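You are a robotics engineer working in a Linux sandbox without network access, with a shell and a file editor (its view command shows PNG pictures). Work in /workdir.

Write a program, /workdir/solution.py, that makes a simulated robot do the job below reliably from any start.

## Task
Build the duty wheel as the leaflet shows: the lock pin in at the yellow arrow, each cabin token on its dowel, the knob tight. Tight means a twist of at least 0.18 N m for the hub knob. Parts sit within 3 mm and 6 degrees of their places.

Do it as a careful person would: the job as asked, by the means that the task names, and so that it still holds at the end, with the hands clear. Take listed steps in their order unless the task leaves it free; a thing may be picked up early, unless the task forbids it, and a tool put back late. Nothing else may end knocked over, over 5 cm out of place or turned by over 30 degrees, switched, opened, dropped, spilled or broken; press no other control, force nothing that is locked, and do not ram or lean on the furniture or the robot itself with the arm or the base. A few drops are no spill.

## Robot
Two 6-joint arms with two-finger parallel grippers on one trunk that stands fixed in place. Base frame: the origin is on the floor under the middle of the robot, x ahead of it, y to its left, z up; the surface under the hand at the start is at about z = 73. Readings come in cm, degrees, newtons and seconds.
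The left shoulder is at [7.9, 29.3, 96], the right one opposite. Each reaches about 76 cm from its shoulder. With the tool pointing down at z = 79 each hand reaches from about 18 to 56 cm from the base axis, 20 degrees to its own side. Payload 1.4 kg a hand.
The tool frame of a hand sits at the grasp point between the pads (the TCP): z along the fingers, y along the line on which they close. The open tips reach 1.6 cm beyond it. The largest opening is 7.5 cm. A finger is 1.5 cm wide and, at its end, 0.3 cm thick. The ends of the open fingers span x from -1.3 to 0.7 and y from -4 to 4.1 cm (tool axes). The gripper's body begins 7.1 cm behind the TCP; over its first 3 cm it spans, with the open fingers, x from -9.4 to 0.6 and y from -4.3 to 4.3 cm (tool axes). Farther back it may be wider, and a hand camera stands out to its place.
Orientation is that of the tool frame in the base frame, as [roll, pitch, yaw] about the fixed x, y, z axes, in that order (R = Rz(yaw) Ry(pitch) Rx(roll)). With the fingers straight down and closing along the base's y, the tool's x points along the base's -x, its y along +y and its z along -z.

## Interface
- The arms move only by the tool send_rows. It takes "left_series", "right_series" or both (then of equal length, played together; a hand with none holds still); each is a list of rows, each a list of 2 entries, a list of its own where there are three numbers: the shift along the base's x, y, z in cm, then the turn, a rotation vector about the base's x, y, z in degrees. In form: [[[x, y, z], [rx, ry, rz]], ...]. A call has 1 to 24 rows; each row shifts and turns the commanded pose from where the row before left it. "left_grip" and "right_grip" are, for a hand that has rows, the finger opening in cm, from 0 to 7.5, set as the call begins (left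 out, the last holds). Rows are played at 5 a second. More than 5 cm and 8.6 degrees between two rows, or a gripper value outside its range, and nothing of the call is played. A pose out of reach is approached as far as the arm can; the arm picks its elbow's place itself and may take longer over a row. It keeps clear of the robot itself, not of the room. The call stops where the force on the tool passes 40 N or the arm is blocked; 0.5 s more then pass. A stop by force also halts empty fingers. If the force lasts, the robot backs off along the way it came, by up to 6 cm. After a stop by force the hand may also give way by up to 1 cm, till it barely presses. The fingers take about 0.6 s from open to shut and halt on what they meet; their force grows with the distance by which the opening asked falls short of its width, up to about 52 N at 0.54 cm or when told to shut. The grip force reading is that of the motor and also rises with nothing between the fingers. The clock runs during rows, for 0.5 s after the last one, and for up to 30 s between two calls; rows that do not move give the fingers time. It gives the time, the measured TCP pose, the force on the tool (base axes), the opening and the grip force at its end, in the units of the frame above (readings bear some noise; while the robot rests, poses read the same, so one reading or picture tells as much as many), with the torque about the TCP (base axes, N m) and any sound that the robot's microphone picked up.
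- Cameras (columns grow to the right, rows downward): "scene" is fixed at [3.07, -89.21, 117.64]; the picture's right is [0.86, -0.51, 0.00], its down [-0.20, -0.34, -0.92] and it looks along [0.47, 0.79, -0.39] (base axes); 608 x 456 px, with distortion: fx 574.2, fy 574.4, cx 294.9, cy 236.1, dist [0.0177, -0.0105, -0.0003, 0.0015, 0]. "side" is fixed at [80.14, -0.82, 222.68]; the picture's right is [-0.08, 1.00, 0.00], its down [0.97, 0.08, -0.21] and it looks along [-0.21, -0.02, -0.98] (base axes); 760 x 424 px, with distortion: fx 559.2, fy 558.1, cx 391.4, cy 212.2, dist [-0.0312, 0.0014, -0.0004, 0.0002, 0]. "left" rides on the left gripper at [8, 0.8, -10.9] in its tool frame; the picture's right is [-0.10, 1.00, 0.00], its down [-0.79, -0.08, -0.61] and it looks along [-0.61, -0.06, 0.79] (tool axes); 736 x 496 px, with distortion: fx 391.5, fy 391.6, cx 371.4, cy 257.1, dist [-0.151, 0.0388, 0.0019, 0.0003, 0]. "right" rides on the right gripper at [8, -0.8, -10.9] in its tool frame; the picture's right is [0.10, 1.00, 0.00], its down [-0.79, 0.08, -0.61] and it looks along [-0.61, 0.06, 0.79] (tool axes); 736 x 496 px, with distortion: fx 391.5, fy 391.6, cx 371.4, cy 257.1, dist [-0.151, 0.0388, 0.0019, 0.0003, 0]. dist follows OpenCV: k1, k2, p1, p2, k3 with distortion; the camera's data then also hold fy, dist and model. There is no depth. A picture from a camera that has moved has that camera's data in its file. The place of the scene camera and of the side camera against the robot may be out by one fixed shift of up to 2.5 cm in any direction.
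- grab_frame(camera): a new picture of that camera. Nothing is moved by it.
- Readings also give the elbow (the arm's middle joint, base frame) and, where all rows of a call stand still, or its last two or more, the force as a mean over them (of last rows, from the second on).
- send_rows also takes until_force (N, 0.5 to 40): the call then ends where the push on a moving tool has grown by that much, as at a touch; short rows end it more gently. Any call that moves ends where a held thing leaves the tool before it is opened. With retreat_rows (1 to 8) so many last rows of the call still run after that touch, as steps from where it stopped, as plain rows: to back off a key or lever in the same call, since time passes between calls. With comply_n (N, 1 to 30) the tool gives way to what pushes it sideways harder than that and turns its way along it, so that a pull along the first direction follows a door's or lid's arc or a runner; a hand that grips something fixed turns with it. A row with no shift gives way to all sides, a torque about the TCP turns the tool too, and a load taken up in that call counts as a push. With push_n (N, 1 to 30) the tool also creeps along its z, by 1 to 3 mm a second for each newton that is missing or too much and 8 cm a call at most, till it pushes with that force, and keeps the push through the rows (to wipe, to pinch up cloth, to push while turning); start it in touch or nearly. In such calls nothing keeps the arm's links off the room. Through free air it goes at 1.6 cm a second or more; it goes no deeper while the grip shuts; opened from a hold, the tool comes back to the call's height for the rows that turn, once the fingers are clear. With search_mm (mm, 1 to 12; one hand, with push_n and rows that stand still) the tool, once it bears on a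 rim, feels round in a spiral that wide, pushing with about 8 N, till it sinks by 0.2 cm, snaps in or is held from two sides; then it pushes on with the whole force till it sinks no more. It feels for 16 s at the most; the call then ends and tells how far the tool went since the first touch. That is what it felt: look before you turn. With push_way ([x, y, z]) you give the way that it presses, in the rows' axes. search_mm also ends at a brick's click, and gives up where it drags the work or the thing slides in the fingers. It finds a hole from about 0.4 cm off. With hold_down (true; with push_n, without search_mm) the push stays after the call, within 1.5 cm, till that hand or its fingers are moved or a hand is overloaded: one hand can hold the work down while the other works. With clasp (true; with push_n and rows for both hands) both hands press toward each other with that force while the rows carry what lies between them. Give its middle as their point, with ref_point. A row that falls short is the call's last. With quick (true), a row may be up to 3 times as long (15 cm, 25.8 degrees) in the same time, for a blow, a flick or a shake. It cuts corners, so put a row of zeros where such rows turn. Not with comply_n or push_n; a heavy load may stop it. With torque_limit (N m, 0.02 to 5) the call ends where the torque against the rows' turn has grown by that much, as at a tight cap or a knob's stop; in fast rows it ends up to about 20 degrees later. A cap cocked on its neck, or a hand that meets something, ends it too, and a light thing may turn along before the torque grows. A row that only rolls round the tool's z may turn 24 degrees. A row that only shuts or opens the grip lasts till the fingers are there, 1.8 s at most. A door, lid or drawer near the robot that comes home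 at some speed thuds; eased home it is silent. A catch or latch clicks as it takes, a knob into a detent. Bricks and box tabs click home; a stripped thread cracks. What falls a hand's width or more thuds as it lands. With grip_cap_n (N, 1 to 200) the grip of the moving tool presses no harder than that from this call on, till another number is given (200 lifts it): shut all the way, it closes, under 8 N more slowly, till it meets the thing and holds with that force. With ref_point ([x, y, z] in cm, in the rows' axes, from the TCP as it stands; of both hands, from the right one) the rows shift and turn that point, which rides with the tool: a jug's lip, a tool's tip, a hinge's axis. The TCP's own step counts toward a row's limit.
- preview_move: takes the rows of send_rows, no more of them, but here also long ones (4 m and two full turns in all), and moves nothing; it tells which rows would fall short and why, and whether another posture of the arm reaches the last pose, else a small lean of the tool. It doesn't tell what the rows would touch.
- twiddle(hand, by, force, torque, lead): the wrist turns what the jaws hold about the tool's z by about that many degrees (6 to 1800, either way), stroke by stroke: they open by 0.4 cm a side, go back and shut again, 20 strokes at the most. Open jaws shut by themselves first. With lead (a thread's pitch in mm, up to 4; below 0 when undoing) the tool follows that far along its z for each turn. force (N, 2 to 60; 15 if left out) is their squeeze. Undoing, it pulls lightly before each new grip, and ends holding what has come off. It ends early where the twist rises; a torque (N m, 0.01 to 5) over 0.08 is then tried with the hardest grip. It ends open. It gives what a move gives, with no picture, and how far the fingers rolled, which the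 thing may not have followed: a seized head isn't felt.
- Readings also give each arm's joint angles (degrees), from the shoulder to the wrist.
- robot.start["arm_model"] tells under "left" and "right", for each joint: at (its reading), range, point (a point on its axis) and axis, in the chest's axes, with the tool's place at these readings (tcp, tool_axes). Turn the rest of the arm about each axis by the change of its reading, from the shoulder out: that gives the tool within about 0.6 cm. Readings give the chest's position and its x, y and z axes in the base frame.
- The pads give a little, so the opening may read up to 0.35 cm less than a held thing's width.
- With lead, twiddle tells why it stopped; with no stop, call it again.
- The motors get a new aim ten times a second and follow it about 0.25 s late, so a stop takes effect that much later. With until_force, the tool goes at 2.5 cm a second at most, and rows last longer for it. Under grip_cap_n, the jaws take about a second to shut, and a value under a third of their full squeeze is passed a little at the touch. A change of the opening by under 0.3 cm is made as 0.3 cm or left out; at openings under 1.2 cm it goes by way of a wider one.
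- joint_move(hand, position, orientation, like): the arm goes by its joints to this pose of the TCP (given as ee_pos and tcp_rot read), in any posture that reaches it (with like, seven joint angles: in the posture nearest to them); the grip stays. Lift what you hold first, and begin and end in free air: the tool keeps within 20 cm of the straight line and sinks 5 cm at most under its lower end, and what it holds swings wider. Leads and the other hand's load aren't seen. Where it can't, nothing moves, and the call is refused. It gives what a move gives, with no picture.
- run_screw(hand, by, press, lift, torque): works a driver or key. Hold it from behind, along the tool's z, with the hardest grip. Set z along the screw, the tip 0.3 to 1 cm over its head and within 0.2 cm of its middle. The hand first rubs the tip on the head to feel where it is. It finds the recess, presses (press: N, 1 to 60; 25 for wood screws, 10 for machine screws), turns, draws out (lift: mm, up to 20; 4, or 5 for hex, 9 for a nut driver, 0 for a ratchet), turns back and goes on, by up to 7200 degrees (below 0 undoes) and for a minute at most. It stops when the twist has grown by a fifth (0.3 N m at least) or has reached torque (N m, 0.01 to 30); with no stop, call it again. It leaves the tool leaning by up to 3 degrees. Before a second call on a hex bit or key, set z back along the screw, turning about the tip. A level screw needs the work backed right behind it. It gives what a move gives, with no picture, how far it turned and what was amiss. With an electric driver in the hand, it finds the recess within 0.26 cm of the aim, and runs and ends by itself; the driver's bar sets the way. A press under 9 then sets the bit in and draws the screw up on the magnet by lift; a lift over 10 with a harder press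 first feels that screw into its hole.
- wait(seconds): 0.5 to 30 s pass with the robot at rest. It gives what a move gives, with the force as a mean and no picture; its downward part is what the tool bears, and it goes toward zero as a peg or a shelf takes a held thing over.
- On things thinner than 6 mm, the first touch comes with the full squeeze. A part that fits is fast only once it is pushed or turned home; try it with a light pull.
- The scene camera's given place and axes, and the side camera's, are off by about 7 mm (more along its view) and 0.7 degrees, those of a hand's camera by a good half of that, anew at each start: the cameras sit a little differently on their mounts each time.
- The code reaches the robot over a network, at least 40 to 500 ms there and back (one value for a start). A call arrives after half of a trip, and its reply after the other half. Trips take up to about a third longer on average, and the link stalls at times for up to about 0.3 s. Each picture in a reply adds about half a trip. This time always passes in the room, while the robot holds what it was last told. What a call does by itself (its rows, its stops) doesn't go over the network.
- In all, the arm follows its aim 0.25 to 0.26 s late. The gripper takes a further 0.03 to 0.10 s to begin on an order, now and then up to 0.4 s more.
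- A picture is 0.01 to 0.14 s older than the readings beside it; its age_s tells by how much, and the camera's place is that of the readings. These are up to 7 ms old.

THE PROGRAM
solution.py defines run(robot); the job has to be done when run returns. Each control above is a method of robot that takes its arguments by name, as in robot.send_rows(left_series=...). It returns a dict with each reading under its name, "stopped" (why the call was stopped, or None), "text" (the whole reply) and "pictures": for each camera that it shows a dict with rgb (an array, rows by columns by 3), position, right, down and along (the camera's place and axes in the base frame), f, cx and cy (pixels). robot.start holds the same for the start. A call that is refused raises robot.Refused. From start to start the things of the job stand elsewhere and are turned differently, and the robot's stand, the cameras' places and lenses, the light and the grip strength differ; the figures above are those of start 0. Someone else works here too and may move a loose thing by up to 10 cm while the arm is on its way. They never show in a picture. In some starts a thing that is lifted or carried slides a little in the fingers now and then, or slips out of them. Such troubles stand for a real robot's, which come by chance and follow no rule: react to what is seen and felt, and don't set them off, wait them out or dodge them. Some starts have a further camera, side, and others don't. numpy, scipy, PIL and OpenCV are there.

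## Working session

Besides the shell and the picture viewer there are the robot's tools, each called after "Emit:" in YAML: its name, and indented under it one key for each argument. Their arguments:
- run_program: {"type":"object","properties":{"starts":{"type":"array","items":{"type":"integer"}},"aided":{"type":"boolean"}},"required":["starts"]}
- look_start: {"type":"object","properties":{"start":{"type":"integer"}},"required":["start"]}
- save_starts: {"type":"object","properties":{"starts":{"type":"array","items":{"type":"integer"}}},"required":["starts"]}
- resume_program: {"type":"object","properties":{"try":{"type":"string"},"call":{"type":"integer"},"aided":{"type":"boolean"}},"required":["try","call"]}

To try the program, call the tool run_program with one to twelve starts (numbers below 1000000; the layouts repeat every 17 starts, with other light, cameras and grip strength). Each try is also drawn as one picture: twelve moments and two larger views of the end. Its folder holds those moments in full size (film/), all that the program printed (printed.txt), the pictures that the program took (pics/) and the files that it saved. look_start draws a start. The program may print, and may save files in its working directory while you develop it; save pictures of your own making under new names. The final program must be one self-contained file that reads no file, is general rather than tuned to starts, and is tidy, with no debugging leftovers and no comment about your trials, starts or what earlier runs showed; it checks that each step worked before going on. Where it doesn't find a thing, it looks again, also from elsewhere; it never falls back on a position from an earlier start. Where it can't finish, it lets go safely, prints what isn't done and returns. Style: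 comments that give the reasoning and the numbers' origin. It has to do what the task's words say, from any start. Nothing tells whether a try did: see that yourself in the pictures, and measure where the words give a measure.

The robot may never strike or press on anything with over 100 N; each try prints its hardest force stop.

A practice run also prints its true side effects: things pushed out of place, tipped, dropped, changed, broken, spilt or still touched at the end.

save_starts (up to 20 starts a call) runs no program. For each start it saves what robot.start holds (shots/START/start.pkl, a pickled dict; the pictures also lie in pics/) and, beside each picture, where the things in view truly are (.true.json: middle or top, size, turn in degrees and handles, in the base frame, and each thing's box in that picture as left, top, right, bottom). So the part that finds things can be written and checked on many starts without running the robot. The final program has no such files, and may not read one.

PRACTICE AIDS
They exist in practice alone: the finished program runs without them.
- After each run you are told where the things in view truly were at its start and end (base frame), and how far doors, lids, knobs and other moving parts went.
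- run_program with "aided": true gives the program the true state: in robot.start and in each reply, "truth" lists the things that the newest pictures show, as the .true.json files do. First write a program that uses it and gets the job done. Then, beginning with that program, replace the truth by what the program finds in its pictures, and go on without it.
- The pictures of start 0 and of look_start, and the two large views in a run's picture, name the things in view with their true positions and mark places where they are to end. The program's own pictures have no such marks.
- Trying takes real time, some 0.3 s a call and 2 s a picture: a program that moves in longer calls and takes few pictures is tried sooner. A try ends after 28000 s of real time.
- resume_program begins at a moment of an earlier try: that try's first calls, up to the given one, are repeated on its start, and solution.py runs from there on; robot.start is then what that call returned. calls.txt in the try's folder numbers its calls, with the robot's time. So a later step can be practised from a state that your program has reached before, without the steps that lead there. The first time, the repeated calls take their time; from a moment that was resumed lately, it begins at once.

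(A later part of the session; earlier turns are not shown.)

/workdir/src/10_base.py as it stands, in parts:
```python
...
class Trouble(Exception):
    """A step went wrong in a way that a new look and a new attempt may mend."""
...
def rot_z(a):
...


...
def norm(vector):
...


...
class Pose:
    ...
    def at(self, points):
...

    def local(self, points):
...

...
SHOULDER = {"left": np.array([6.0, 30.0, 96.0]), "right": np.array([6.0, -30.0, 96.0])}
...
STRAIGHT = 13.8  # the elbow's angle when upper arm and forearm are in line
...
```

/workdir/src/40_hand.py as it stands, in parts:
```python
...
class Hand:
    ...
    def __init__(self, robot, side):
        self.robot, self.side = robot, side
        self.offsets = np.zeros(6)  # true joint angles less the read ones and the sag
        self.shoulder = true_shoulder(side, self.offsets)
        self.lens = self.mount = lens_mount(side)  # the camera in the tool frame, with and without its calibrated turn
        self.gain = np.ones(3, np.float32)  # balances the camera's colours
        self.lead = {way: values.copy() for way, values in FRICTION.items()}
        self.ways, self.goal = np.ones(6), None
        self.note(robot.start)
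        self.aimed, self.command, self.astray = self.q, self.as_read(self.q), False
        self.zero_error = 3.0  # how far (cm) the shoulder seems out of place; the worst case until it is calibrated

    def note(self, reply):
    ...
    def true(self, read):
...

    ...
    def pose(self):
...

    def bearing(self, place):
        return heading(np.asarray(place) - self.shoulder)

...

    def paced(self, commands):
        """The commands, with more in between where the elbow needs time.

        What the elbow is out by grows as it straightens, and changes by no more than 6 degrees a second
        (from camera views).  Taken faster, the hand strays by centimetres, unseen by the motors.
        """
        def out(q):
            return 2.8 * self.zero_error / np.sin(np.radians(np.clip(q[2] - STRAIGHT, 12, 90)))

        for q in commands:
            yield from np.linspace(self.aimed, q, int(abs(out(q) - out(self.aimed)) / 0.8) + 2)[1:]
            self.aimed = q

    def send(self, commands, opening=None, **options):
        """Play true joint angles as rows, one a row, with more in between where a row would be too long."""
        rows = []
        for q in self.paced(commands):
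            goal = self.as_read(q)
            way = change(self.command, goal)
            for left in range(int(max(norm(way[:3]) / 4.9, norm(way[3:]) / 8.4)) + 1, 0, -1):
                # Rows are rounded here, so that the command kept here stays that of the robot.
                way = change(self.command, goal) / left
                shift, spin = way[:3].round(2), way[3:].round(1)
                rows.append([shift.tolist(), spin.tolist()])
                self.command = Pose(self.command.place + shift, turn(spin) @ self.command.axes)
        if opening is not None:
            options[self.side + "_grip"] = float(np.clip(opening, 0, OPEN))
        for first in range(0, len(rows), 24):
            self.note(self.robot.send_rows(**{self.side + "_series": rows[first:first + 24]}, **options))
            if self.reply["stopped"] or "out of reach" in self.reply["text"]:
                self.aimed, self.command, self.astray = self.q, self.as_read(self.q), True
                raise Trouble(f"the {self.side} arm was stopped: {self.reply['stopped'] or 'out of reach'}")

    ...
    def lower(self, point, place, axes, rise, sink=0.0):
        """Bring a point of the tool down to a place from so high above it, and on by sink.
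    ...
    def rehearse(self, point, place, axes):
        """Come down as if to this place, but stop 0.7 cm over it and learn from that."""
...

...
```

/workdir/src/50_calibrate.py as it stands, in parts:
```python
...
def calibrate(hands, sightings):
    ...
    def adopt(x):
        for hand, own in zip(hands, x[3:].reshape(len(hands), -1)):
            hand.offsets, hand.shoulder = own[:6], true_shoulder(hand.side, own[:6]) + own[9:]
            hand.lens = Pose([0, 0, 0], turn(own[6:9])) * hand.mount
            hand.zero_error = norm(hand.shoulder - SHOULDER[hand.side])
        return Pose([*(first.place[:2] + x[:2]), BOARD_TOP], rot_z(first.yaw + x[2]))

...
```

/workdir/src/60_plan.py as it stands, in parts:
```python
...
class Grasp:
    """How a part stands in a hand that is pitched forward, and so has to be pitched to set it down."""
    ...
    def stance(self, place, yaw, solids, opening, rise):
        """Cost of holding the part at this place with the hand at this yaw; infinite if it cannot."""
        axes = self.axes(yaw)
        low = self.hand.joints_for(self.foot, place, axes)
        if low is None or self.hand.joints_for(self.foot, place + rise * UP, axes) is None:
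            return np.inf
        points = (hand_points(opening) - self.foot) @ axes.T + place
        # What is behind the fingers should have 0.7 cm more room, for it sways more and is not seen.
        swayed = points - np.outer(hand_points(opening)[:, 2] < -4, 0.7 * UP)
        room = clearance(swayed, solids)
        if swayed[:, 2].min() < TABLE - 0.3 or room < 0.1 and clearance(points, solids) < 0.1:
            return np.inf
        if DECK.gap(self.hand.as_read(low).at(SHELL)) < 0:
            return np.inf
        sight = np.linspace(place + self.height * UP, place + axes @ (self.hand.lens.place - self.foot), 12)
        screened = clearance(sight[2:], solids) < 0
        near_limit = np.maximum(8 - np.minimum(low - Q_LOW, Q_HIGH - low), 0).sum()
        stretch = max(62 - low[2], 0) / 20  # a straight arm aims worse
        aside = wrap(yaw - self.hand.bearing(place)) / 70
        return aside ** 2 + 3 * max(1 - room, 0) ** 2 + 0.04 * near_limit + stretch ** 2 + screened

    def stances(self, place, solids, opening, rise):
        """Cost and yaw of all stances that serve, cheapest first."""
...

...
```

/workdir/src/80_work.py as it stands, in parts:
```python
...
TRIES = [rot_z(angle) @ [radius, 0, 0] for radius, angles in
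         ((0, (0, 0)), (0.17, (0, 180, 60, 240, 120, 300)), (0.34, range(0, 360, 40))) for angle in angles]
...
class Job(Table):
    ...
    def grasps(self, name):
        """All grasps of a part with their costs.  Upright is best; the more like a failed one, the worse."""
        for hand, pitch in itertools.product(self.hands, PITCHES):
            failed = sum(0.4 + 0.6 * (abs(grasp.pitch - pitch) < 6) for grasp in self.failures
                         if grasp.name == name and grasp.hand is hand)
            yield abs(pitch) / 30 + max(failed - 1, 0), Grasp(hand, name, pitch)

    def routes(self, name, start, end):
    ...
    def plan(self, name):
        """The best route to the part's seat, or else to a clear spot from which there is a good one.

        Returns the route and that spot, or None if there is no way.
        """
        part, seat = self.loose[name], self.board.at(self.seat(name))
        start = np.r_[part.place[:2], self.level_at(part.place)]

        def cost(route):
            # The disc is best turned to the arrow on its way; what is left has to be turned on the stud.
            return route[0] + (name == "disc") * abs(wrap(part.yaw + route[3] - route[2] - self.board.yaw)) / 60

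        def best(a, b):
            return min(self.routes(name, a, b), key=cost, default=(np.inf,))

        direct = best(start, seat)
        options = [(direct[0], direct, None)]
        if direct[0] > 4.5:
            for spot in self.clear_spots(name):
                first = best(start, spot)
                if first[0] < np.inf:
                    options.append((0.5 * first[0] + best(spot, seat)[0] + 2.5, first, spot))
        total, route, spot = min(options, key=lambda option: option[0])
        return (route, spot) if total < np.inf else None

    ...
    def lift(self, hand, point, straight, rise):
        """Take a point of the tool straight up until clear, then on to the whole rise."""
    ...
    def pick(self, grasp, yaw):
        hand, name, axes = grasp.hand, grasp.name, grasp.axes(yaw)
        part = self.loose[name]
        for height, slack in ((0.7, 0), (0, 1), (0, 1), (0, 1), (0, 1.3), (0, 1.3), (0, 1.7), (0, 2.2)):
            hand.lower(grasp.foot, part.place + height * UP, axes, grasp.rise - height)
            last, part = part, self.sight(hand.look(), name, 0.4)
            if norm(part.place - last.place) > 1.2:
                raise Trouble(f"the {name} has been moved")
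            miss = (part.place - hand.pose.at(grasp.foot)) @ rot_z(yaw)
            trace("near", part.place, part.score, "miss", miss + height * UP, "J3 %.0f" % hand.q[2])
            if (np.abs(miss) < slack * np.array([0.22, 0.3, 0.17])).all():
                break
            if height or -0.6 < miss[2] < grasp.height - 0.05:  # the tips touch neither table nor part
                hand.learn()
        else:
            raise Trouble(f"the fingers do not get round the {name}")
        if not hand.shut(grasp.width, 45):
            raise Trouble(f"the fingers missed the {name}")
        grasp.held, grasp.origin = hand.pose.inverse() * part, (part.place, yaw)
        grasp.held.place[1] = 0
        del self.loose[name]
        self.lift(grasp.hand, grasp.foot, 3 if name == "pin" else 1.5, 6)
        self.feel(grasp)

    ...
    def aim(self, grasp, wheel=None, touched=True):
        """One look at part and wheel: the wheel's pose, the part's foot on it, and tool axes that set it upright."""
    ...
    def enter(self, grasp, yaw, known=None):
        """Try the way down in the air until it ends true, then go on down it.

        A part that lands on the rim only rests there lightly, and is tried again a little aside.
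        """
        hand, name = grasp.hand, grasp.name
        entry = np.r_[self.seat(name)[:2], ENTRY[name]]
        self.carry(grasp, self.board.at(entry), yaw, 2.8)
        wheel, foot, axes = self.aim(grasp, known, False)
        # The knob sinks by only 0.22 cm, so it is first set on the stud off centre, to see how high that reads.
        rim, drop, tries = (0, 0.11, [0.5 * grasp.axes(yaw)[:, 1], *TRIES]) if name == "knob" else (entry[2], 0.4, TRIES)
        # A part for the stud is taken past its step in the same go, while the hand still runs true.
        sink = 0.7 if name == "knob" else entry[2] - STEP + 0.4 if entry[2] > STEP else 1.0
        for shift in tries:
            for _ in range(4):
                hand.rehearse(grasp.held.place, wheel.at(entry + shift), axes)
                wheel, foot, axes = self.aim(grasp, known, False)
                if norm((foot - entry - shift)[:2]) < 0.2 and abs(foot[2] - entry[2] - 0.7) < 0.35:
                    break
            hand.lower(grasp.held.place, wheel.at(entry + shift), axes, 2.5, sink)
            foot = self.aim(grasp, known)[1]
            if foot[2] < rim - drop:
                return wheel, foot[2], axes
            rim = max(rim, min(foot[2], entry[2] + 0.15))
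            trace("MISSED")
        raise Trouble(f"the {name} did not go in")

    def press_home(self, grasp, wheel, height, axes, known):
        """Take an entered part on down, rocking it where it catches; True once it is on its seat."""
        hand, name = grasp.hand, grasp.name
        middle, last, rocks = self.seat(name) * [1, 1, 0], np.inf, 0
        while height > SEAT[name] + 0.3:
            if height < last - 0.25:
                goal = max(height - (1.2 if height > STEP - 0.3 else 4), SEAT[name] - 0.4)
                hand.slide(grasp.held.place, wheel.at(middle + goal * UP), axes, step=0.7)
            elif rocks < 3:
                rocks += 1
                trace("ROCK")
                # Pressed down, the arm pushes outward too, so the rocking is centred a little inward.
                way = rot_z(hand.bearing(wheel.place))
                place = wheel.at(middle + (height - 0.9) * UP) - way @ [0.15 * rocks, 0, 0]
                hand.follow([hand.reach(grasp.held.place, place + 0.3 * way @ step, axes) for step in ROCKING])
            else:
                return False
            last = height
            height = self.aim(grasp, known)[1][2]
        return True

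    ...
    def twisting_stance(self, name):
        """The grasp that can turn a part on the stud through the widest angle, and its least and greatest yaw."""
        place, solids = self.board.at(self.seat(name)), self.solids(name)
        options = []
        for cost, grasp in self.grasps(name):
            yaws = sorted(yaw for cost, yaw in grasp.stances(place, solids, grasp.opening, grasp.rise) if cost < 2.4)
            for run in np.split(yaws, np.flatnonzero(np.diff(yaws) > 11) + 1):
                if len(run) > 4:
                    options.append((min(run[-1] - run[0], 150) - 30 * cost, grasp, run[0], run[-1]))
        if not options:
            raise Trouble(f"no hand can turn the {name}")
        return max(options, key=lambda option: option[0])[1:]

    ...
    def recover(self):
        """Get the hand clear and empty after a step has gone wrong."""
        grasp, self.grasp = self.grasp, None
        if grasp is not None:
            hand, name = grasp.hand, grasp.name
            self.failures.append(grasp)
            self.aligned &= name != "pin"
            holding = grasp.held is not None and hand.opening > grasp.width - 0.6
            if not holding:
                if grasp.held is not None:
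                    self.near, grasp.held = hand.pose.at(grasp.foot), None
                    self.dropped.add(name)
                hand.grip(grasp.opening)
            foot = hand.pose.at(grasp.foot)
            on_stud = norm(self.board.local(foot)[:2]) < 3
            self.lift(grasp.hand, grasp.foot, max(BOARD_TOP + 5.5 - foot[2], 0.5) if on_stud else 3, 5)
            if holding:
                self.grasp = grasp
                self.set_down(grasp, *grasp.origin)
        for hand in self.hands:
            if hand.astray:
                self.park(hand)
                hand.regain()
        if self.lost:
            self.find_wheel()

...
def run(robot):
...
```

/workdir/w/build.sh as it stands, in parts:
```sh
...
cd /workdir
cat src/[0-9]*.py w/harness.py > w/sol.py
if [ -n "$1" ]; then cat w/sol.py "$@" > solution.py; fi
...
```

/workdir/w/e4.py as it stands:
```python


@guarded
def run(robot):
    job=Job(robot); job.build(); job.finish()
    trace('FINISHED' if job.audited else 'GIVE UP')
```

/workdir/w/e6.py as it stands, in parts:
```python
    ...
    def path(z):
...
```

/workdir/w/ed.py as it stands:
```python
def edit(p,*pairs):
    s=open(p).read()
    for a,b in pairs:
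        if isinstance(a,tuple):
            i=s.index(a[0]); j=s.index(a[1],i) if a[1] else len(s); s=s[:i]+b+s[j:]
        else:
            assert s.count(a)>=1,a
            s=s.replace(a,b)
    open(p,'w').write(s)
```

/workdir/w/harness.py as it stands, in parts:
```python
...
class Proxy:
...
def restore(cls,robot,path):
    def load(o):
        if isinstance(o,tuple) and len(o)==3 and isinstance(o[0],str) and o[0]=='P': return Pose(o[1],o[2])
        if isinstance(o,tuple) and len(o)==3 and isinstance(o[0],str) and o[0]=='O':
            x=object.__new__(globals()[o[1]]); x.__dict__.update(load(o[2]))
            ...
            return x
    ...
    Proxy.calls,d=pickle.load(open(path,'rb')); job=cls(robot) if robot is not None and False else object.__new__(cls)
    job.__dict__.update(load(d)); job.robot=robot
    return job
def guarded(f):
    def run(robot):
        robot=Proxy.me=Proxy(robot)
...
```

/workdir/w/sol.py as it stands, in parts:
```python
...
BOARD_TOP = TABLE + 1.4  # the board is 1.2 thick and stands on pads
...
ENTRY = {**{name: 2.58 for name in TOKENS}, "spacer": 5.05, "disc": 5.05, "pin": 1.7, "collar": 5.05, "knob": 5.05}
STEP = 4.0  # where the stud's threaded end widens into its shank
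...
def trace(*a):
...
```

```bash
cd /workdir && for d in runs/02[5-9]_* runs/03[01]_*; do if grep -q "===== knob" $d/trace.txt 2>/dev/null; then echo $d; awk '/===== knob/{f=1} /CHECKPOINT tight|CHECKPOINT screw/{f=0} f' $d/trace.txt | grep -E "=====| at |MISSED|done|TROUBLE" | cut -c1-150 | sed 's/wheel \[.*\] \([0-9.]*\) \([0-9.]*\) \([0-9]*\) F/w \1 \2 \3 F/' | head -24; fi; done
```

```text
runs/026_start23
[304 556s] ===== knob 0.69 left 20 5.92 -47.41 None
[314 576s]   at [ 0.15 -0.21  4.14] lean 0.82 w 0.67 0.93 566 F [-1.8, 2.0, -0.4] J3 57
[316 580s]   at [-0.21 -0.34  1.66] lean 0.87 w 0.74 0.92 608 F [0.2, 0.0, 0.5] J3 64
[318 584s]   at [0.17 0.02 1.62] lean 0.66 w 0.74 0.93 609 F [0.1, 0.5, 0.7] J3 63
[320 588s]   at [-0.03  0.08  0.9 ] lean 16.50 w 0.70 0.92 645 F [0.2, 0.5, 5.3] J3 63
[320 588s] MISSED
[322 592s]   at [ 0.54 -0.66  1.49] lean 0.90 w 0.71 0.93 600 F [0.4, -0.5, 1.6] J3 62
[324 596s]   at [-0.03  0.02  1.58] lean 0.48 w 0.77 0.95 622 F [-1.7, -1.7, 1.3] J3 64
[326 600s]   at [-0.02  0.1   0.92] lean 15.89 w 0.71 0.94 653 F [0.3, -3.1, 6.0] J3 63
[326 600s] MISSED
[328 604s]   at [ 0.45 -0.54  1.6 ] lean 1.10 w 0.79 0.93 603 F [-0.3, -0.7, 0.2] J3 62
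[330 608s]   at [ 0.19 -0.03  1.75] lean 0.44 w 0.72 0.94 606 F [1.4, 0.3, 1.0] J3 62
[332 613s]   at [0.08 0.15 0.96] lean 0.94 w 0.68 0.94 656 F [-1.0, 0.2, 6.5] J3 64
[332 613s] MISSED
[334 617s]   at [-0.05 -0.08  1.46] lean 0.35 w 0.63 0.95 633 F [0.5, -0.1, 0.9] J3 64
[336 621s]   at [-0.24  0.14  0.99] lean 10.61 w 0.58 0.95 676 F [-1.0, -0.2, 7.5] J3 66
[336 621s] MISSED
[338 625s]   at [0.11 0.11 1.68] lean 0.10 w 0.72 0.94 612 F [-0.7, 0.1, 0.3] J3 65
[340 629s]   at [-0.06  0.18  1.06] lean 18.08 w 0.67 0.95 670 F [0.2, -0.5, 8.3] J3 65
[340 629s] MISSED
[342 633s]   at [-0.06 -0.15  1.41] lean 0.47 w 0.62 0.95 633 F [0.2, -0.6, 1.8] J3 65
[344 638s]   at [-0.18 -0.12  0.94] lean 0.62 w 0.59 0.95 660 F [-0.5, 0.8, 6.5] J3 65
[344 638s] MISSED
[346 642s]   at [-0.14  0.2   1.76] lean 0.89 w 0.67 0.95 626 F [-0.4, -0.4, 0.5] J3 64
runs/028_start34
[428 805s] ===== knob 1.66 left 47 0.13 -41.21 None
[438 824s]   at [-0.26 -0.17  4.17] lean 0.67 w 0.24 0.94 484 F [-5.2, 2.7, 0.1] J3 55
[440 828s]   at [ 0.3  -0.61  2.15] lean 0.58 w 0.14 0.90 575 F [0.3, -0.6, 1.2] J3 54
[442 832s]   at [ 0.36 -0.35  1.56] lean 0.35 w 0.25 0.89 560 F [0.2, -0.4, 1.4] J3 54
[444 836s]   at [ 0.65 -0.52  0.95] lean 0.93 w 0.23 0.92 590 F [-0.1, -0.4, 2.5] J3 55
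[444 836s] MISSED
[446 840s]   at [-0.01 -0.13  1.79] lean 0.16 w 0.26 0.90 569 F [0.1, -0.4, 0.3] J3 57
[448 845s]   at [ 0.01 -0.05  0.73] lean 0.24 w 0.33 0.95 609 F [-2.5, 0.7, 4.3] J3 59
[452 850s] done knob [ 0.16  0.09 -0.03] 0.53 0.59 ray [ 0.58 -0.6  -0.55]
[525 1006s] ===== knob 1.07 right 30 12.01 17.15 None
[541 1036s] TROUBLE the board is not where it was
[552 1056s] ===== knob 1.30 right 25 22.33 17.39 None
[572 1092s] TROUBLE the board is not where it was
[583 1111s] ===== knob 1.49 left 44 -38.82 -38.86 None
[594 1133s]   at [ 0.2  -0.15  0.52] lean 2.64 w 0.60 0.89 586 F [4.3, -3.7, -3.4] J3 62
[596 1137s] TROUBLE the board is not where it was
[608 1164s] ===== knob 0.90 right 15 26.04 26.35 None
[618 1180s]   at [-0.21 -0.13  0.83] lean 0.73 w 2.87 0.94 713 F [1.6, 0.6, -10.5] J3 52
[620 1184s]   at [-0.36 -0.2   0.91] lean 7.22 w 0.92 0.95 693 F [3.2, 1.7, 0.1] J3 46
[622 1188s]   at [-0.32 -0.18  0.87] lean 2.15 w 0.82 0.96 726 F [2.8, 0.7, 3.2] J3 61
[624 1192s]   at [-0.31 -0.19  0.87] lean 1.76 w 0.78 0.96 723 F [2.9, -0.5, 0.0] J3 60
[626 1196s]   at [-0.32 -0.19  0.87] lean 1.94 w 0.76 0.95 720 F [1.8, -2.0, -1.2] J3 59
[628 1200s]   at [-0.31 -0.19  0.87] lean 1.70 w 0.76 0.95 714 F [0.8, -1.6, 5.5] J3 59
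[628 1200s] MISSED
runs/028_start35
[316 599s] ===== knob 0.88 left 25 20.60 -25.52 None
[326 620s]   at [-0.04 -0.02  3.43] lean 1.11 w 0.66 0.98 646 F [1.3, 0.0, -1.3] J3 62
[328 624s]   at [ 0.33 -0.5   1.82] lean 0.23 w 0.46 0.96 662 F [0.9, -1.1, 0.8] J3 65
[330 628s]   at [ 0.4  -0.16  1.56] lean 0.17 w 0.62 0.95 666 F [0.1, -0.3, 1.7] J3 65
[332 632s]   at [ 0.5  -0.28  0.94] lean 0.32 w 0.46 0.96 674 F [-0.5, 0.4, 6.0] J3 65
[332 632s] MISSED
[334 637s]   at [ 0.04 -0.02  1.76] lean 0.03 w 0.48 0.95 659 F [0.1, -0.7, 1.3] J3 67
[336 641s]   at [-0.   -0.02  0.72] lean 0.24 w 0.41 0.95 681 F [0.1, 0.4, 5.6] J3 68
[340 646s] done knob [ 0.08  0.06 -0.07] 0.72 0.74 ray [ 0.58 -0.33 -0.75]
runs/028_start36
[296 536s] ===== knob 1.20 left 35 8.34 -43.12 None
[306 556s]   at [ 0.08 -0.16  3.81] lean 0.88 w 0.37 0.95 519 F [-3.3, 2.7, 0.5] J3 61
[308 560s]   at [ 0.18 -0.63  1.82] lean 0.61 w 0.31 0.91 555 F [-0.2, -1.6, 1.3] J3 60
[310 564s]   at [ 0.37 -0.38  1.56] lean 0.23 w 0.36 0.92 572 F [0.4, -0.9, 1.4] J3 59
[312 569s]   at [ 0.16 -0.09  0.68] lean 0.50 w 0.44 0.93 599 F [-1.7, 0.2, 6.9] J3 61
[312 569s] MISSED
[314 573s]   at [-0.19  0.16  1.21] lean 0.39 w 0.44 0.92 591 F [-0.5, 0.0, 1.3] J3 63
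[316 577s]   at [ 0.14 -0.06  2.07] lean 0.69 w 0.37 0.90 559 F [-0.4, -0.9, 1.2] J3 62
[318 581s]   at [-0.08 -0.05  1.73] lean 0.36 w 0.40 0.92 574 F [0.9, -0.1, 1.5] J3 61
[320 585s]   at [ 0.53 -0.11  0.93] lean 1.09 w 0.35 0.92 596 F [-0.2, 0.0, 5.3] J3 63
[320 585s] MISSED
[322 589s]   at [-0.14  0.13  1.37] lean 0.65 w 0.41 0.94 591 F [-0.7, 0.1, 0.7] J3 62
[324 594s]   at [ 0.13 -0.1   0.68] lean 0.15 w 0.44 0.92 592 F [-2.1, 0.0, 2.5] J3 63
[328 599s] done knob [ 0.19  0.13 -0.12] 0.47 0.49 ray [ 0.47 -0.53 -0.7 ]
[330 602s] done knob [ 0.12  0.18 -0.16] 0.68 0.68 ray [ 0.55 -0.44 -0.71]
[459 874s] ===== knob 1.58 left 35 -17.68 -43.30 None
[461 878s] TROUBLE the knob is not where it was
[474 902s] ===== knob 1.91 left 50 -33.18 -43.30 None
[487 929s] TROUBLE the board is not where it was
[499 954s] ===== knob 1.49 left 25 -38.77 -38.80 None
[510 976s] TROUBLE the board is not where it was
[522 1000s] ===== knob 2.20 right 8 27.91 23.13 None
[532 1017s]   at [ 0.12 -0.02  0.34] lean 1.47 w 1.77 0.97 720 F [2.4, 1.4, -8.4] J3 51
[534 1020s]   at [ 0.03 -0.06  0.35] lean 5.06 w 0.51 0.97 716 F [1.0, -3.0, -2.1] J3 53
runs/028_start44
[306 551s] ===== knob 1.11 left 30 10.14 -24.17 None
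[322 582s]   at [ 0.05 -0.29  3.67] lean 0.74 w 0.70 0.98 532 F [4.5, -2.8, -0.4] J3 77
[324 586s]   at [ 0.54 -0.66  1.9 ] lean 0.60 w 0.41 0.97 570 F [0.4, 0.2, 1.3] J3 77
[326 590s]   at [ 0.41 -0.14  1.59] lean 0.39 w 0.29 0.96 597 F [0.0, -0.2, 1.3] J3 77
[328 594s]   at [ 0.76 -0.34  0.93] lean 0.84 w 0.32 0.95 604 F [0.0, -0.1, 3.0] J3 79
[328 594s] MISSED
[330 598s]   at [-0.04 -0.04  1.65] lean 0.09 w 0.32 0.97 641 F [0.6, 0.0, 1.5] J3 80
[332 602s]   at [ 0.08 -0.13  0.72] lean 0.54 w 0.22 0.96 676 F [-2.2, -0.6, 5.6] J3 81
[336 608s] done knob [0.13 0.07 0.02] 0.76 0.77 ray [ 0.61 -0.32 -0.72]
runs/028_start46
[277 531s] ===== knob 0.73 left 20 11.16 -44.83 None
[287 551s]   at [ 0.11 -0.06  3.87] lean 0.89 w 0.55 0.94 575 F [-2.7, 2.0, 1.2] J3 56
[289 555s]   at [0.13 0.14 1.6 ] lean 0.49 w 0.68 0.94 601 F [-0.9, -0.4, -0.1] J3 60
[291 559s]   at [0.36 0.3  1.69] lean 0.13 w 0.73 0.95 607 F [0.0, -0.2, 0.8] J3 60
[293 564s]   at [0.33 0.4  0.95] lean 0.16 w 0.70 0.94 628 F [-0.2, 0.3, 7.5] J3 62
[293 564s] MISSED
[295 568s]   at [-0.    0.    1.64] lean 0.29 w 0.67 0.95 606 F [0.1, -0.4, 1.2] J3 62
[297 572s]   at [ 0.01 -0.05  0.74] lean 0.25 w 0.68 0.96 636 F [-0.2, -0.2, 6.3] J3 62
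[301 578s] done knob [ 0.02 -0.02 -0.09] 0.76 0.76 ray [ 0.38 -0.46 -0.8 ]
runs/028_start47
[311 640s] ===== knob 1.14 left 30 5.39 -37.43 None
[322 666s]   at [-0.3  -0.02  3.64] lean 1.12 w 0.91 0.94 566 F [-3.9, 3.6, -0.5] J3 51
[324 670s]   at [ 0.15 -0.68  1.69] lean 0.06 w 0.93 0.92 588 F [0.5, 0.5, 1.9] J3 52
[326 675s]   at [ 0.37 -0.25  1.67] lean 0.09 w 0.93 0.93 598 F [0.7, -0.5, 1.0] J3 53
[328 680s]   at [ 0.61 -0.52  0.97] lean 0.58 w 0.88 0.90 581 F [-0.1, 0.1, 5.7] J3 53
[328 680s] MISSED
[330 684s]   at [-0.07  0.08  1.56] lean 0.30 w 0.94 0.92 598 F [0.2, 0.2, 0.7] J3 56
[332 689s]   at [-0.03 -0.05  0.75] lean 0.14 w 0.86 0.90 596 F [-1.7, -0.5, 6.8] J3 57
[336 695s] done knob [0.09 0.04 0.  ] 0.57 0.61 ray [ 0.5  -0.48 -0.72]
runs/031_start55
[295 700s] ===== knob 1.38 left 40 -10.52 -41.37 None
[308 731s]   at [-0.29  0.19  3.96] lean 0.60 w 0.08 0.91 569 F [-4.8, 4.0, -0.8] J3 55
[310 735s]   at [ 0.16 -0.63  1.8 ] lean 0.29 w 0.17 0.95 614 F [-0.1, -0.6, 0.4] J3 53
[312 740s]   at [ 0.32 -0.33  1.54] lean 0.11 w 0.18 0.95 626 F [-0.6, -0.4, 0.5] J3 53
[314 745s]   at [ 0.62 -0.59  0.93] lean 0.96 w 0.26 0.95 630 F [-0.3, 0.1, 2.8] J3 53
[314 745s] MISSED
[316 750s]   at [ 0.05 -0.17  1.81] lean 0.24 w 0.22 0.95 627 F [0.3, -0.7, 0.4] J3 55
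[318 756s]   at [ 0.04 -0.14  0.72] lean 0.44 w 0.27 0.95 635 F [-1.2, 0.4, 5.4] J3 56
[322 762s] done knob [ 0.08 -0.01  0.04] 4.84 0.53 0.54
runs/031_start56
[319 810s] ===== knob 1.22 left 35 21.39 -21.74 None
[329 836s]   at [-0.01 -0.11  3.88] lean 1.05 w 0.35 0.95 504 F [2.7, -1.7, -0.5] J3 96
[331 842s]   at [ 0.31 -0.5   1.64] lean 0.72 w 0.34 0.92 549 F [0.4, -0.9, 1.0] J3 95
[333 846s]   at [ 0.54 -0.16  1.57] lean 0.16 w 0.37 0.92 553 F [0.8, -1.0, 1.0] J3 95
[335 853s]   at [ 0.15 -0.12  0.78] lean 0.32 w 0.40 0.92 644 F [-3.4, 1.5, 7.7] J3 96
[335 853s] MISSED
[337 858s]   at [-0.15  0.05  1.48] lean 0.01 w 0.23 0.90 598 F [0.1, 0.4, 0.3] J3 98
[339 864s]   at [ 0.2  -0.09  0.76] lean 0.67 w 0.42 0.92 646 F [-1.1, -1.7, 4.3] J3 98
[339 864s] MISSED
[341 869s]   at [0.08 0.04 1.85] lean 0.25 w 0.30 0.92 567 F [0.0, -0.2, 2.1] J3 97
[343 874s]   at [ 0.15 -0.11  0.69] lean 0.68 w 0.39 0.93 655 F [-1.1, 0.7, 5.5] J3 98
[343 874s] MISSED
[345 880s]   at [ 0.39 -0.41  1.67] lean 0.05 w 0.34 0.95 564 F [1.4, -0.4, 1.0] J3 97
[347 885s]   at [-0.02 -0.15  1.63] lean 0.05 w 0.33 0.95 592 F [0.8, -0.5, 1.4] J3 98
[349 890s]   at [ 0.19 -0.09  0.7 ] lean 0.39 w 0.37 0.93 654 F [-0.4, 0.4, 5.7] J3 99
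[349 890s] MISSED
[351 896s]   at [0.19 0.24 1.7 ] lean 0.06 w 0.29 0.94 597 F [0.0, -0.1, 1.3] J3 99
[353 902s]   at [ 0.2  -0.11  0.7 ] lean 0.69 w 0.41 0.94 659 F [-1.6, -2.2, 3.8] J3 100
[353 902s] MISSED
[355 906s]   at [ 0.58 -0.35  1.61] lean 0.29 w 0.35 0.95 560 F [0.5, -0.5, 1.4] J3 98
[357 911s]   at [0.23 0.   1.66] lean 0.06 w 0.40 0.94 582 F [-0.1, -0.2, 0.9] J3 100
[359 917s]   at [ 0.13 -0.07  0.72] lean 0.06 w 0.16 0.94 658 F [-0.7, -0.4, 5.1] J3 100
[359 917s] MISSED
[361 922s]   at [ 0.08 -0.06  0.73] lean 2.07 w 0.20 0.92 641 F [-0.1, -2.1, 6.7] J3 101
runs/031_start59
[309 724s] ===== knob 0.87 left 25 4.46 -42.22 None
[321 752s]   at [-0.23 -0.08  3.72] lean 0.99 w 0.48 0.98 624 F [-2.7, 3.0, 0.1] J3 61
[323 757s]   at [-0.09 -0.56  1.25] lean 0.70 w 0.39 0.95 634 F [0.9, 0.1, 0.2] J3 59
[325 761s]   at [ 0.48 -0.42  1.93] lean 0.30 w 0.30 0.96 637 F [0.3, -0.8, 1.7] J3 59
[327 766s]   at [ 0.53 -0.4   0.9 ] lean 0.66 w 0.35 0.93 631 F [-0.8, 0.7, 5.3] J3 61
[327 766s] MISSED
[329 771s]   at [ 0.12 -0.08  1.83] lean 0.30 w 0.28 0.96 635 F [0.2, -0.6, 0.9] J3 62
[331 776s]   at [ 0.07 -0.11  0.69] lean 0.52 w 0.40 0.94 646 F [-0.8, -1.0, 5.9] J3 64
[335 782s] done knob [0.05 0.02 0.04] 4.84 0.61 0.63
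runs/031_start60
[312 777s] ===== knob 1.08 left 30 -2.48 -38.84 None
[322 800s]   at [-0.05  0.13  3.29] lean 0.48 w 0.62 0.98 620 F [4.7, -2.5, 0.0] J3 63
[324 804s]   at [ 0.28 -0.63  1.81] lean 0.29 w 0.24 0.95 620 F [-0.4, 0.4, 1.7] J3 63
[326 809s]   at [ 0.37 -0.28  1.57] lean 0.39 w 0.22 0.95 636 F [0.7, -0.3, 1.0] J3 63
[328 814s]   at [ 0.21 -0.17  0.66] lean 0.63 w 0.17 0.94 649 F [-1.6, 0.0, 7.3] J3 64
[328 814s] MISSED
[330 820s]   at [ 0.2  -0.16  0.68] lean 0.46 w 0.12 0.93 645 F [0.5, -2.1, 2.3] J3 66
[332 825s]   at [-0.09  0.13  1.43] lean 0.70 w 0.11 0.93 630 F [0.2, -0.7, 0.3] J3 67
[334 830s]   at [ 0.18 -0.15  1.3 ] lean 0.81 w 0.14 0.93 632 F [-0.3, -1.0, 0.7] J3 69
[334 830s] MISSED
[336 835s]   at [ 0.11 -0.09  2.26] lean 0.60 w 0.16 0.94 619 F [-0.6, -0.4, 0.0] J3 68
[338 840s]   at [ 0.1  -0.07  2.07] lean 0.63 w 0.17 0.94 622 F [-0.4, -0.5, 0.9] J3 68
[340 845s]   at [-0.01 -0.04  1.71] lean 0.11 w 0.12 0.94 630 F [0.2, -0.2, 1.5] J3 68
[342 850s]   at [ 0.25 -0.19  0.66] lean 0.39 w 0.16 0.94 654 F [0.1, -0.4, 3.2] J3 68
[346 857s] done knob [0.04 0.08 0.08] 4.88 0.61 0.62
runs/031_start66
[396 949s] ===== knob 1.51 left 44 -7.98 -45.60 None
[407 975s]   at [-0.15  0.42  3.92] lean 0.39 w 0.52 0.95 597 F [-4.6, 3.2, -0.1] J3 62
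[409 981s]   at [ 0.01 -0.58  1.53] lean 0.67 w 0.44 0.87 569 F [-0.4, 1.1, 1.3] J3 59
[411 986s]   at [ 0.37 -0.39  1.78] lean 0.10 w 0.47 0.89 576 F [0.6, -0.4, 2.0] J3 59
[413 991s]   at [ 0.62 -0.67  0.93] lean 0.99 w 0.52 0.87 574 F [0.4, -0.4, 2.6] J3 60
[413 991s] MISSED
[415 996s]   at [0.08 0.01 1.69] lean 0.15 w 0.41 0.89 583 F [-0.1, -0.9, 0.8] J3 62
[417 1001s]   at [ 0.14 -0.15  0.72] lean 0.36 w 0.43 0.92 626 F [-1.8, 0.6, 3.8] J3 63
[421 1008s] done knob [0.05 0.02 0.08] 4.88 0.52 0.53
```

```bash
cd /workdir && python - <<'E'
import sys; sys.path.insert(0,'w')
from ed import edit
edit('src/40_hand.py',
('''        self.zero_error = 3.0  # how far (cm) the shoulder seems out of place; the worst case until it is calibrated
''','''        self.zeroing = np.array([3.0, 0, 0])  # the shoulder's drawn place less its calibrated one; the worst case at first
'''),
(('''    def paced(self, commands):''','''    def send(self'''),'''    def paced(self, commands):
        """The commands, with more in between where the elbow needs time.

        Its error changes by no more than 6 degrees a second.  Taken faster, the hand strays by
        centimetres, unseen by the motors.
        """
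        for q in commands:
            yield from np.linspace(self.aimed, q, int(abs(self.elbow_error(q) - self.elbow_error(self.aimed)) / 0.8) + 2)[1:]
            self.aimed = q

'''),
('''    def bearing(self, place):''','''    def elbow_error(self, q):
        """Degrees by which the elbow is bent more than q says, to make up for the zeroing (from camera views)."""
        return 3.8 * (self.zeroing @ rot_z(q[0])[:, 0]) / np.sin(np.radians(np.clip(q[2] - STRAIGHT, 12, 90)))

    def bearing(self, place):'''))
edit('src/50_calibrate.py',
('''            hand.zero_error = norm(hand.shoulder - SHOULDER[hand.side])
''','''            hand.zeroing = SHOULDER[hand.side] - hand.shoulder
'''))
edit('src/60_plan.py',
('''        stretch = max(62 - low[2], 0) / 20  # a straight arm aims worse
''','''        stretch = max(62 - low[2] - min(self.hand.elbow_error(low), 0), 0) / 22  # a straight arm aims worse
'''),
('''stretch ** 2 + screened''','''stretch ** 2 + 3 * screened'''))
edit('src/80_work.py',
('''            yield abs(pitch) / 30 + max(failed - 1, 0), Grasp(hand, name, pitch)
''','''            # Beyond 42 degrees the camera is so low that it sees a flat part only from the side.
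            low = max(pitch - 42, 0) / 5 * (name != "pin")
            yield abs(pitch) / 30 + low + max(failed - 1, 0), Grasp(hand, name, pitch)
'''),
('''        if direct[0] > 4.5:
''','''        detour = 3.0 if name == "pin" else 1.5  # the pin stands badly
        if direct[0] > 1.6 + detour:
'''),
('''best(spot, seat)[0] + 2.5, first''','''best(spot, seat)[0] + detour, first'''),
(('''        wheel, foot, axes = self.aim(grasp, known, False)
        # The knob sinks''','''    def press_home'''),'''        wheel, foot, axes = self.aim(grasp, known, False)
        # A part for the stud is taken past its step in the same go, while the hand still runs true.
        sink = 0.7 if name == "knob" else entry[2] - STEP + 0.4 if entry[2] > STEP else 1.0
        for shift in TRIES:
            for _ in range(4):
                hand.rehearse(grasp.held.place, wheel.at(entry + shift), axes)
                wheel, foot, axes = self.aim(grasp, known, False)
                if norm((foot - entry - shift)[:2]) < 0.2 and abs(foot[2] - entry[2] - 0.7) < 0.35:
                    break
            hand.lower(grasp.held.place, wheel.at(entry + shift), axes, 2.5, sink)
            foot = self.aim(grasp, known)[1]
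            # The knob sinks by only 0.22 cm before it is turned, but its chamfer leads it in from 0.4 aside.
            depth = 0.4 if name != "knob" else 0.1 if norm(foot[:2]) > 0.3 else -0.2
            if foot[2] < entry[2] - depth:
                return wheel, foot[2], axes
            trace("MISSED")
        raise Trouble(f"the {name} did not go in")

'''),
('''            yaws = sorted(yaw for cost, yaw in grasp.stances(place, solids, grasp.opening, grasp.rise) if cost < 2.4)
''','''            stances = grasp.stances(place, solids, grasp.opening, grasp.rise)
            yaws = sorted(yaw for cost, yaw in stances if cost < 2.4)
'''),
('''- 30 * cost, grasp, run[0], run[-1]))''','''- 30 * (cost + stances[0][0]), grasp, run[0], run[-1]))'''),
('''            holding = grasp.held is not None and hand.opening > grasp.width - 0.6
            if not holding:
''','''            foot = hand.pose.at(grasp.foot)
            on_stud = norm(self.board.local(foot)[:2]) < 3
            # A knob that has caught its thread would take the whole wheel along, so it is left where it is.
            caught = name == "knob" and on_stud and foot[2] < BOARD_TOP + ENTRY[name] + 0.4
            holding = grasp.held is not None and hand.opening > grasp.width - 0.6 and not caught
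            if not holding:
'''),
('''                    self.near, grasp.held = hand.pose.at(grasp.foot), None
''','''                    self.near, grasp.held = foot, None
'''),
('''            foot = hand.pose.at(grasp.foot)
            on_stud = norm(self.board.local(foot)[:2]) < 3
            self.lift(grasp.hand''','''            self.lift(grasp.hand'''),
)
E
cat w/t41.py; bash w/build.sh w/e4.py
```

```text
import sys,time; sys.path.insert(0,'/workdir/w')
from sol import *
from truth import truth
for n in map(int,sys.argv[1:]):
    job=restore(Job,None,f'/tmp/state_{n}.pkl'); out=[]; t=time.time()
    for name in ORDER:
        d=min(h.distance(job.loose[name].place) for h in job.hands)
        if d>66 and name not in('pin','disc'):
            p=job.loose[name]; h=job.nearest_first(p.place)[0]; p.place-=rot_z(h.bearing(p.place))@[6.5,0,0]; out.append('drag')
        pl=job.plan(name)
        if pl and pl[1] is not None:
            out.append(f"{name[:3]}:{pl[0][1].hand.side[0]}{pl[0][1].pitch}({pl[0][0]:.1f})>"); job.loose[name]=Pose(pl[1]); pl=job.plan(name)
        out.append(f"{name[:3]}:{pl[0][1].hand.side[0]}{pl[0][1].pitch}({pl[0][0]:.1f})" if pl else name+':NONE')
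        del job.loose[name]; job.built.append(name)
    print(n,len(job.standing),' '.join(out),'%.0fs'%(time.time()-t),flush=True)
```

```bash
cd /workdir && python - <<'E'
import sys; sys.path.insert(0,'w')
from ed import edit
edit('src/80_work.py',
(('''            # The knob sinks by only 0.22 cm before''','''                return wheel, foot[2], axes'''),
'''            # The knob sinks by only 0.22 cm before it is turned; but if it is centred, its wide chamfer has led it in.
            sunk = entry[2] - foot[2]
            if sunk > (0.4 if name != "knob" else 0.1 if norm(foot[:2]) > 0.3 else -0.2):
'''))
edit('w/harness.py',
('''    job.__dict__.update(load(d)); job.robot=robot
''','''    job.__dict__.update(load(d)); job.robot=robot
    for h in job.hands:
        if not hasattr(h,'zeroing') and hasattr(h,'shoulder'): h.zeroing=SHOULDER[h.side]-h.shoulder; h.aimed=h.q
'''))
E
bash w/build.sh w/e4.py; ls /tmp/state_*.pkl; (python w/t41.py 34 35 36 39 42 44 & python w/t41.py 45 46 47 48 49 50; wait)
```

```text
/tmp/state_34.pkl
/tmp/state_35.pkl
/tmp/state_36.pkl
/tmp/state_39.pkl
/tmp/state_42.pkl
/tmp/state_44.pkl
/tmp/state_45.pkl
/tmp/state_46.pkl
/tmp/state_47.pkl
/tmp/state_48.pkl
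/tmp/state_49.pkl
/tmp/state_50.pkl
34 2 drag spa:l44(2.9) dis:r30(1.5) pin:r47(1.6) blu:r40(2.8) yel:r40(1.8) red:l40(2.0) gre:r20(0.9) pur:l35(1.6) ora:r40(2.0) col:l44(2.1) kno:l44(2.2) 4s
45 2 spa:r30(1.8) dis:r30(1.1) pin:r60(7.9) blu:r44(2.7) yel:r40(2.4) red:l35(2.2) gre:r25(1.1) pur:l35(1.5) ora:l44(2.6) col:r30(1.0) kno:l40(1.5) 10s
35 2 drag spa:l35(2.0) dis:r30(1.5) pin:r44(1.5) blu:l-15(0.5)> blu:r35(1.5) yel:l30(1.3) red:l15(0.8) gre:l8(0.5) pur:l35(1.5) ora:l30(1.3) col:l20(0.7) kno:l20(0.9) 10s
46 2 spa:l25(1.8) dis:r20(0.7) pin:r30(1.4) blu:l20(0.9) yel:l30(1.3) red:l30(1.9) gre:l20(0.9) pur:l8(0.5) ora:l0(0.9) col:l20(0.7) kno:l20(0.7) 4s
36 2 spa:l30(1.9) dis:r15(0.6) pin:r35(1.6) blu:r25(1.2) yel:l40(1.7) red:l25(2.2) gre:r8(0.6) pur:l25(1.1) ora:l40(1.7) col:l35(1.2) kno:l30(1.2) 5s
47 2 spa:l30(1.8) dis:r15(1.1) pin:r57(2.3) blu:r25(1.1) yel:l40(1.7) red:l25(1.1) gre:l15(0.8) pur:l20(1.1) ora:l35(1.6) col:r-15(3.1) kno:l30(1.1) 5s
39 2 spa:l44(3.5) dis:r35(1.7) pin:r50(1.7) blu:l35(1.6) yel:l20(1.0) red:l8(0.7) gre:l0(0.3) pur:l15(0.8) ora:l25(1.1) col:l15(0.5) kno:l35(1.3) 11s
48 2 spa:l35(2.0) dis:r20(1.2) pin:r44(1.5) blu:l0(0.0)> blu:r30(1.3) yel:l40(2.0) red:l30(1.3) gre:r15(0.8) pur:l25(1.1) ora:l40(1.7) col:r20(0.7) kno:l35(1.2) 14s
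42 2 spa:l25(1.6) dis:r15(1.0) pin:r44(1.5) blu:l-15(0.5)> blu:r25(1.1) yel:l30(1.5) red:l15(1.2) gre:l8(0.7) pur:l15(0.8) ora:l30(1.3) col:l40(1.4) kno:l25(0.9) 11s
49 2 spa:r0(1.7) dis:r8(0.9) pin:r47(1.6) blu:r15(0.9) yel:l40(1.3)> yel:r0(0.4) red:l35(1.6) gre:r25(1.2) pur:l35(1.5) ora:l44(3.0) col:r35(1.2) kno:l40(1.6) 11s
44 2 spa:l15(1.9) dis:r30(1.4) pin:r47(1.6) blu:l40(1.7) yel:l25(1.3) red:l15(0.8) gre:l0(0.6) pur:l15(0.8) ora:l25(1.3) col:l20(0.7) kno:l35(1.2) 5s
50 2 spa:r40(4.4) dis:r0(0.7) pin:r35(1.4) blu:l15(1.0) yel:l15(0.9) red:r30(1.3) gre:r8(0.5) pur:l40(1.7) ora:r20(1.0) col:r20(0.7) kno:l40(1.5) 10s
```

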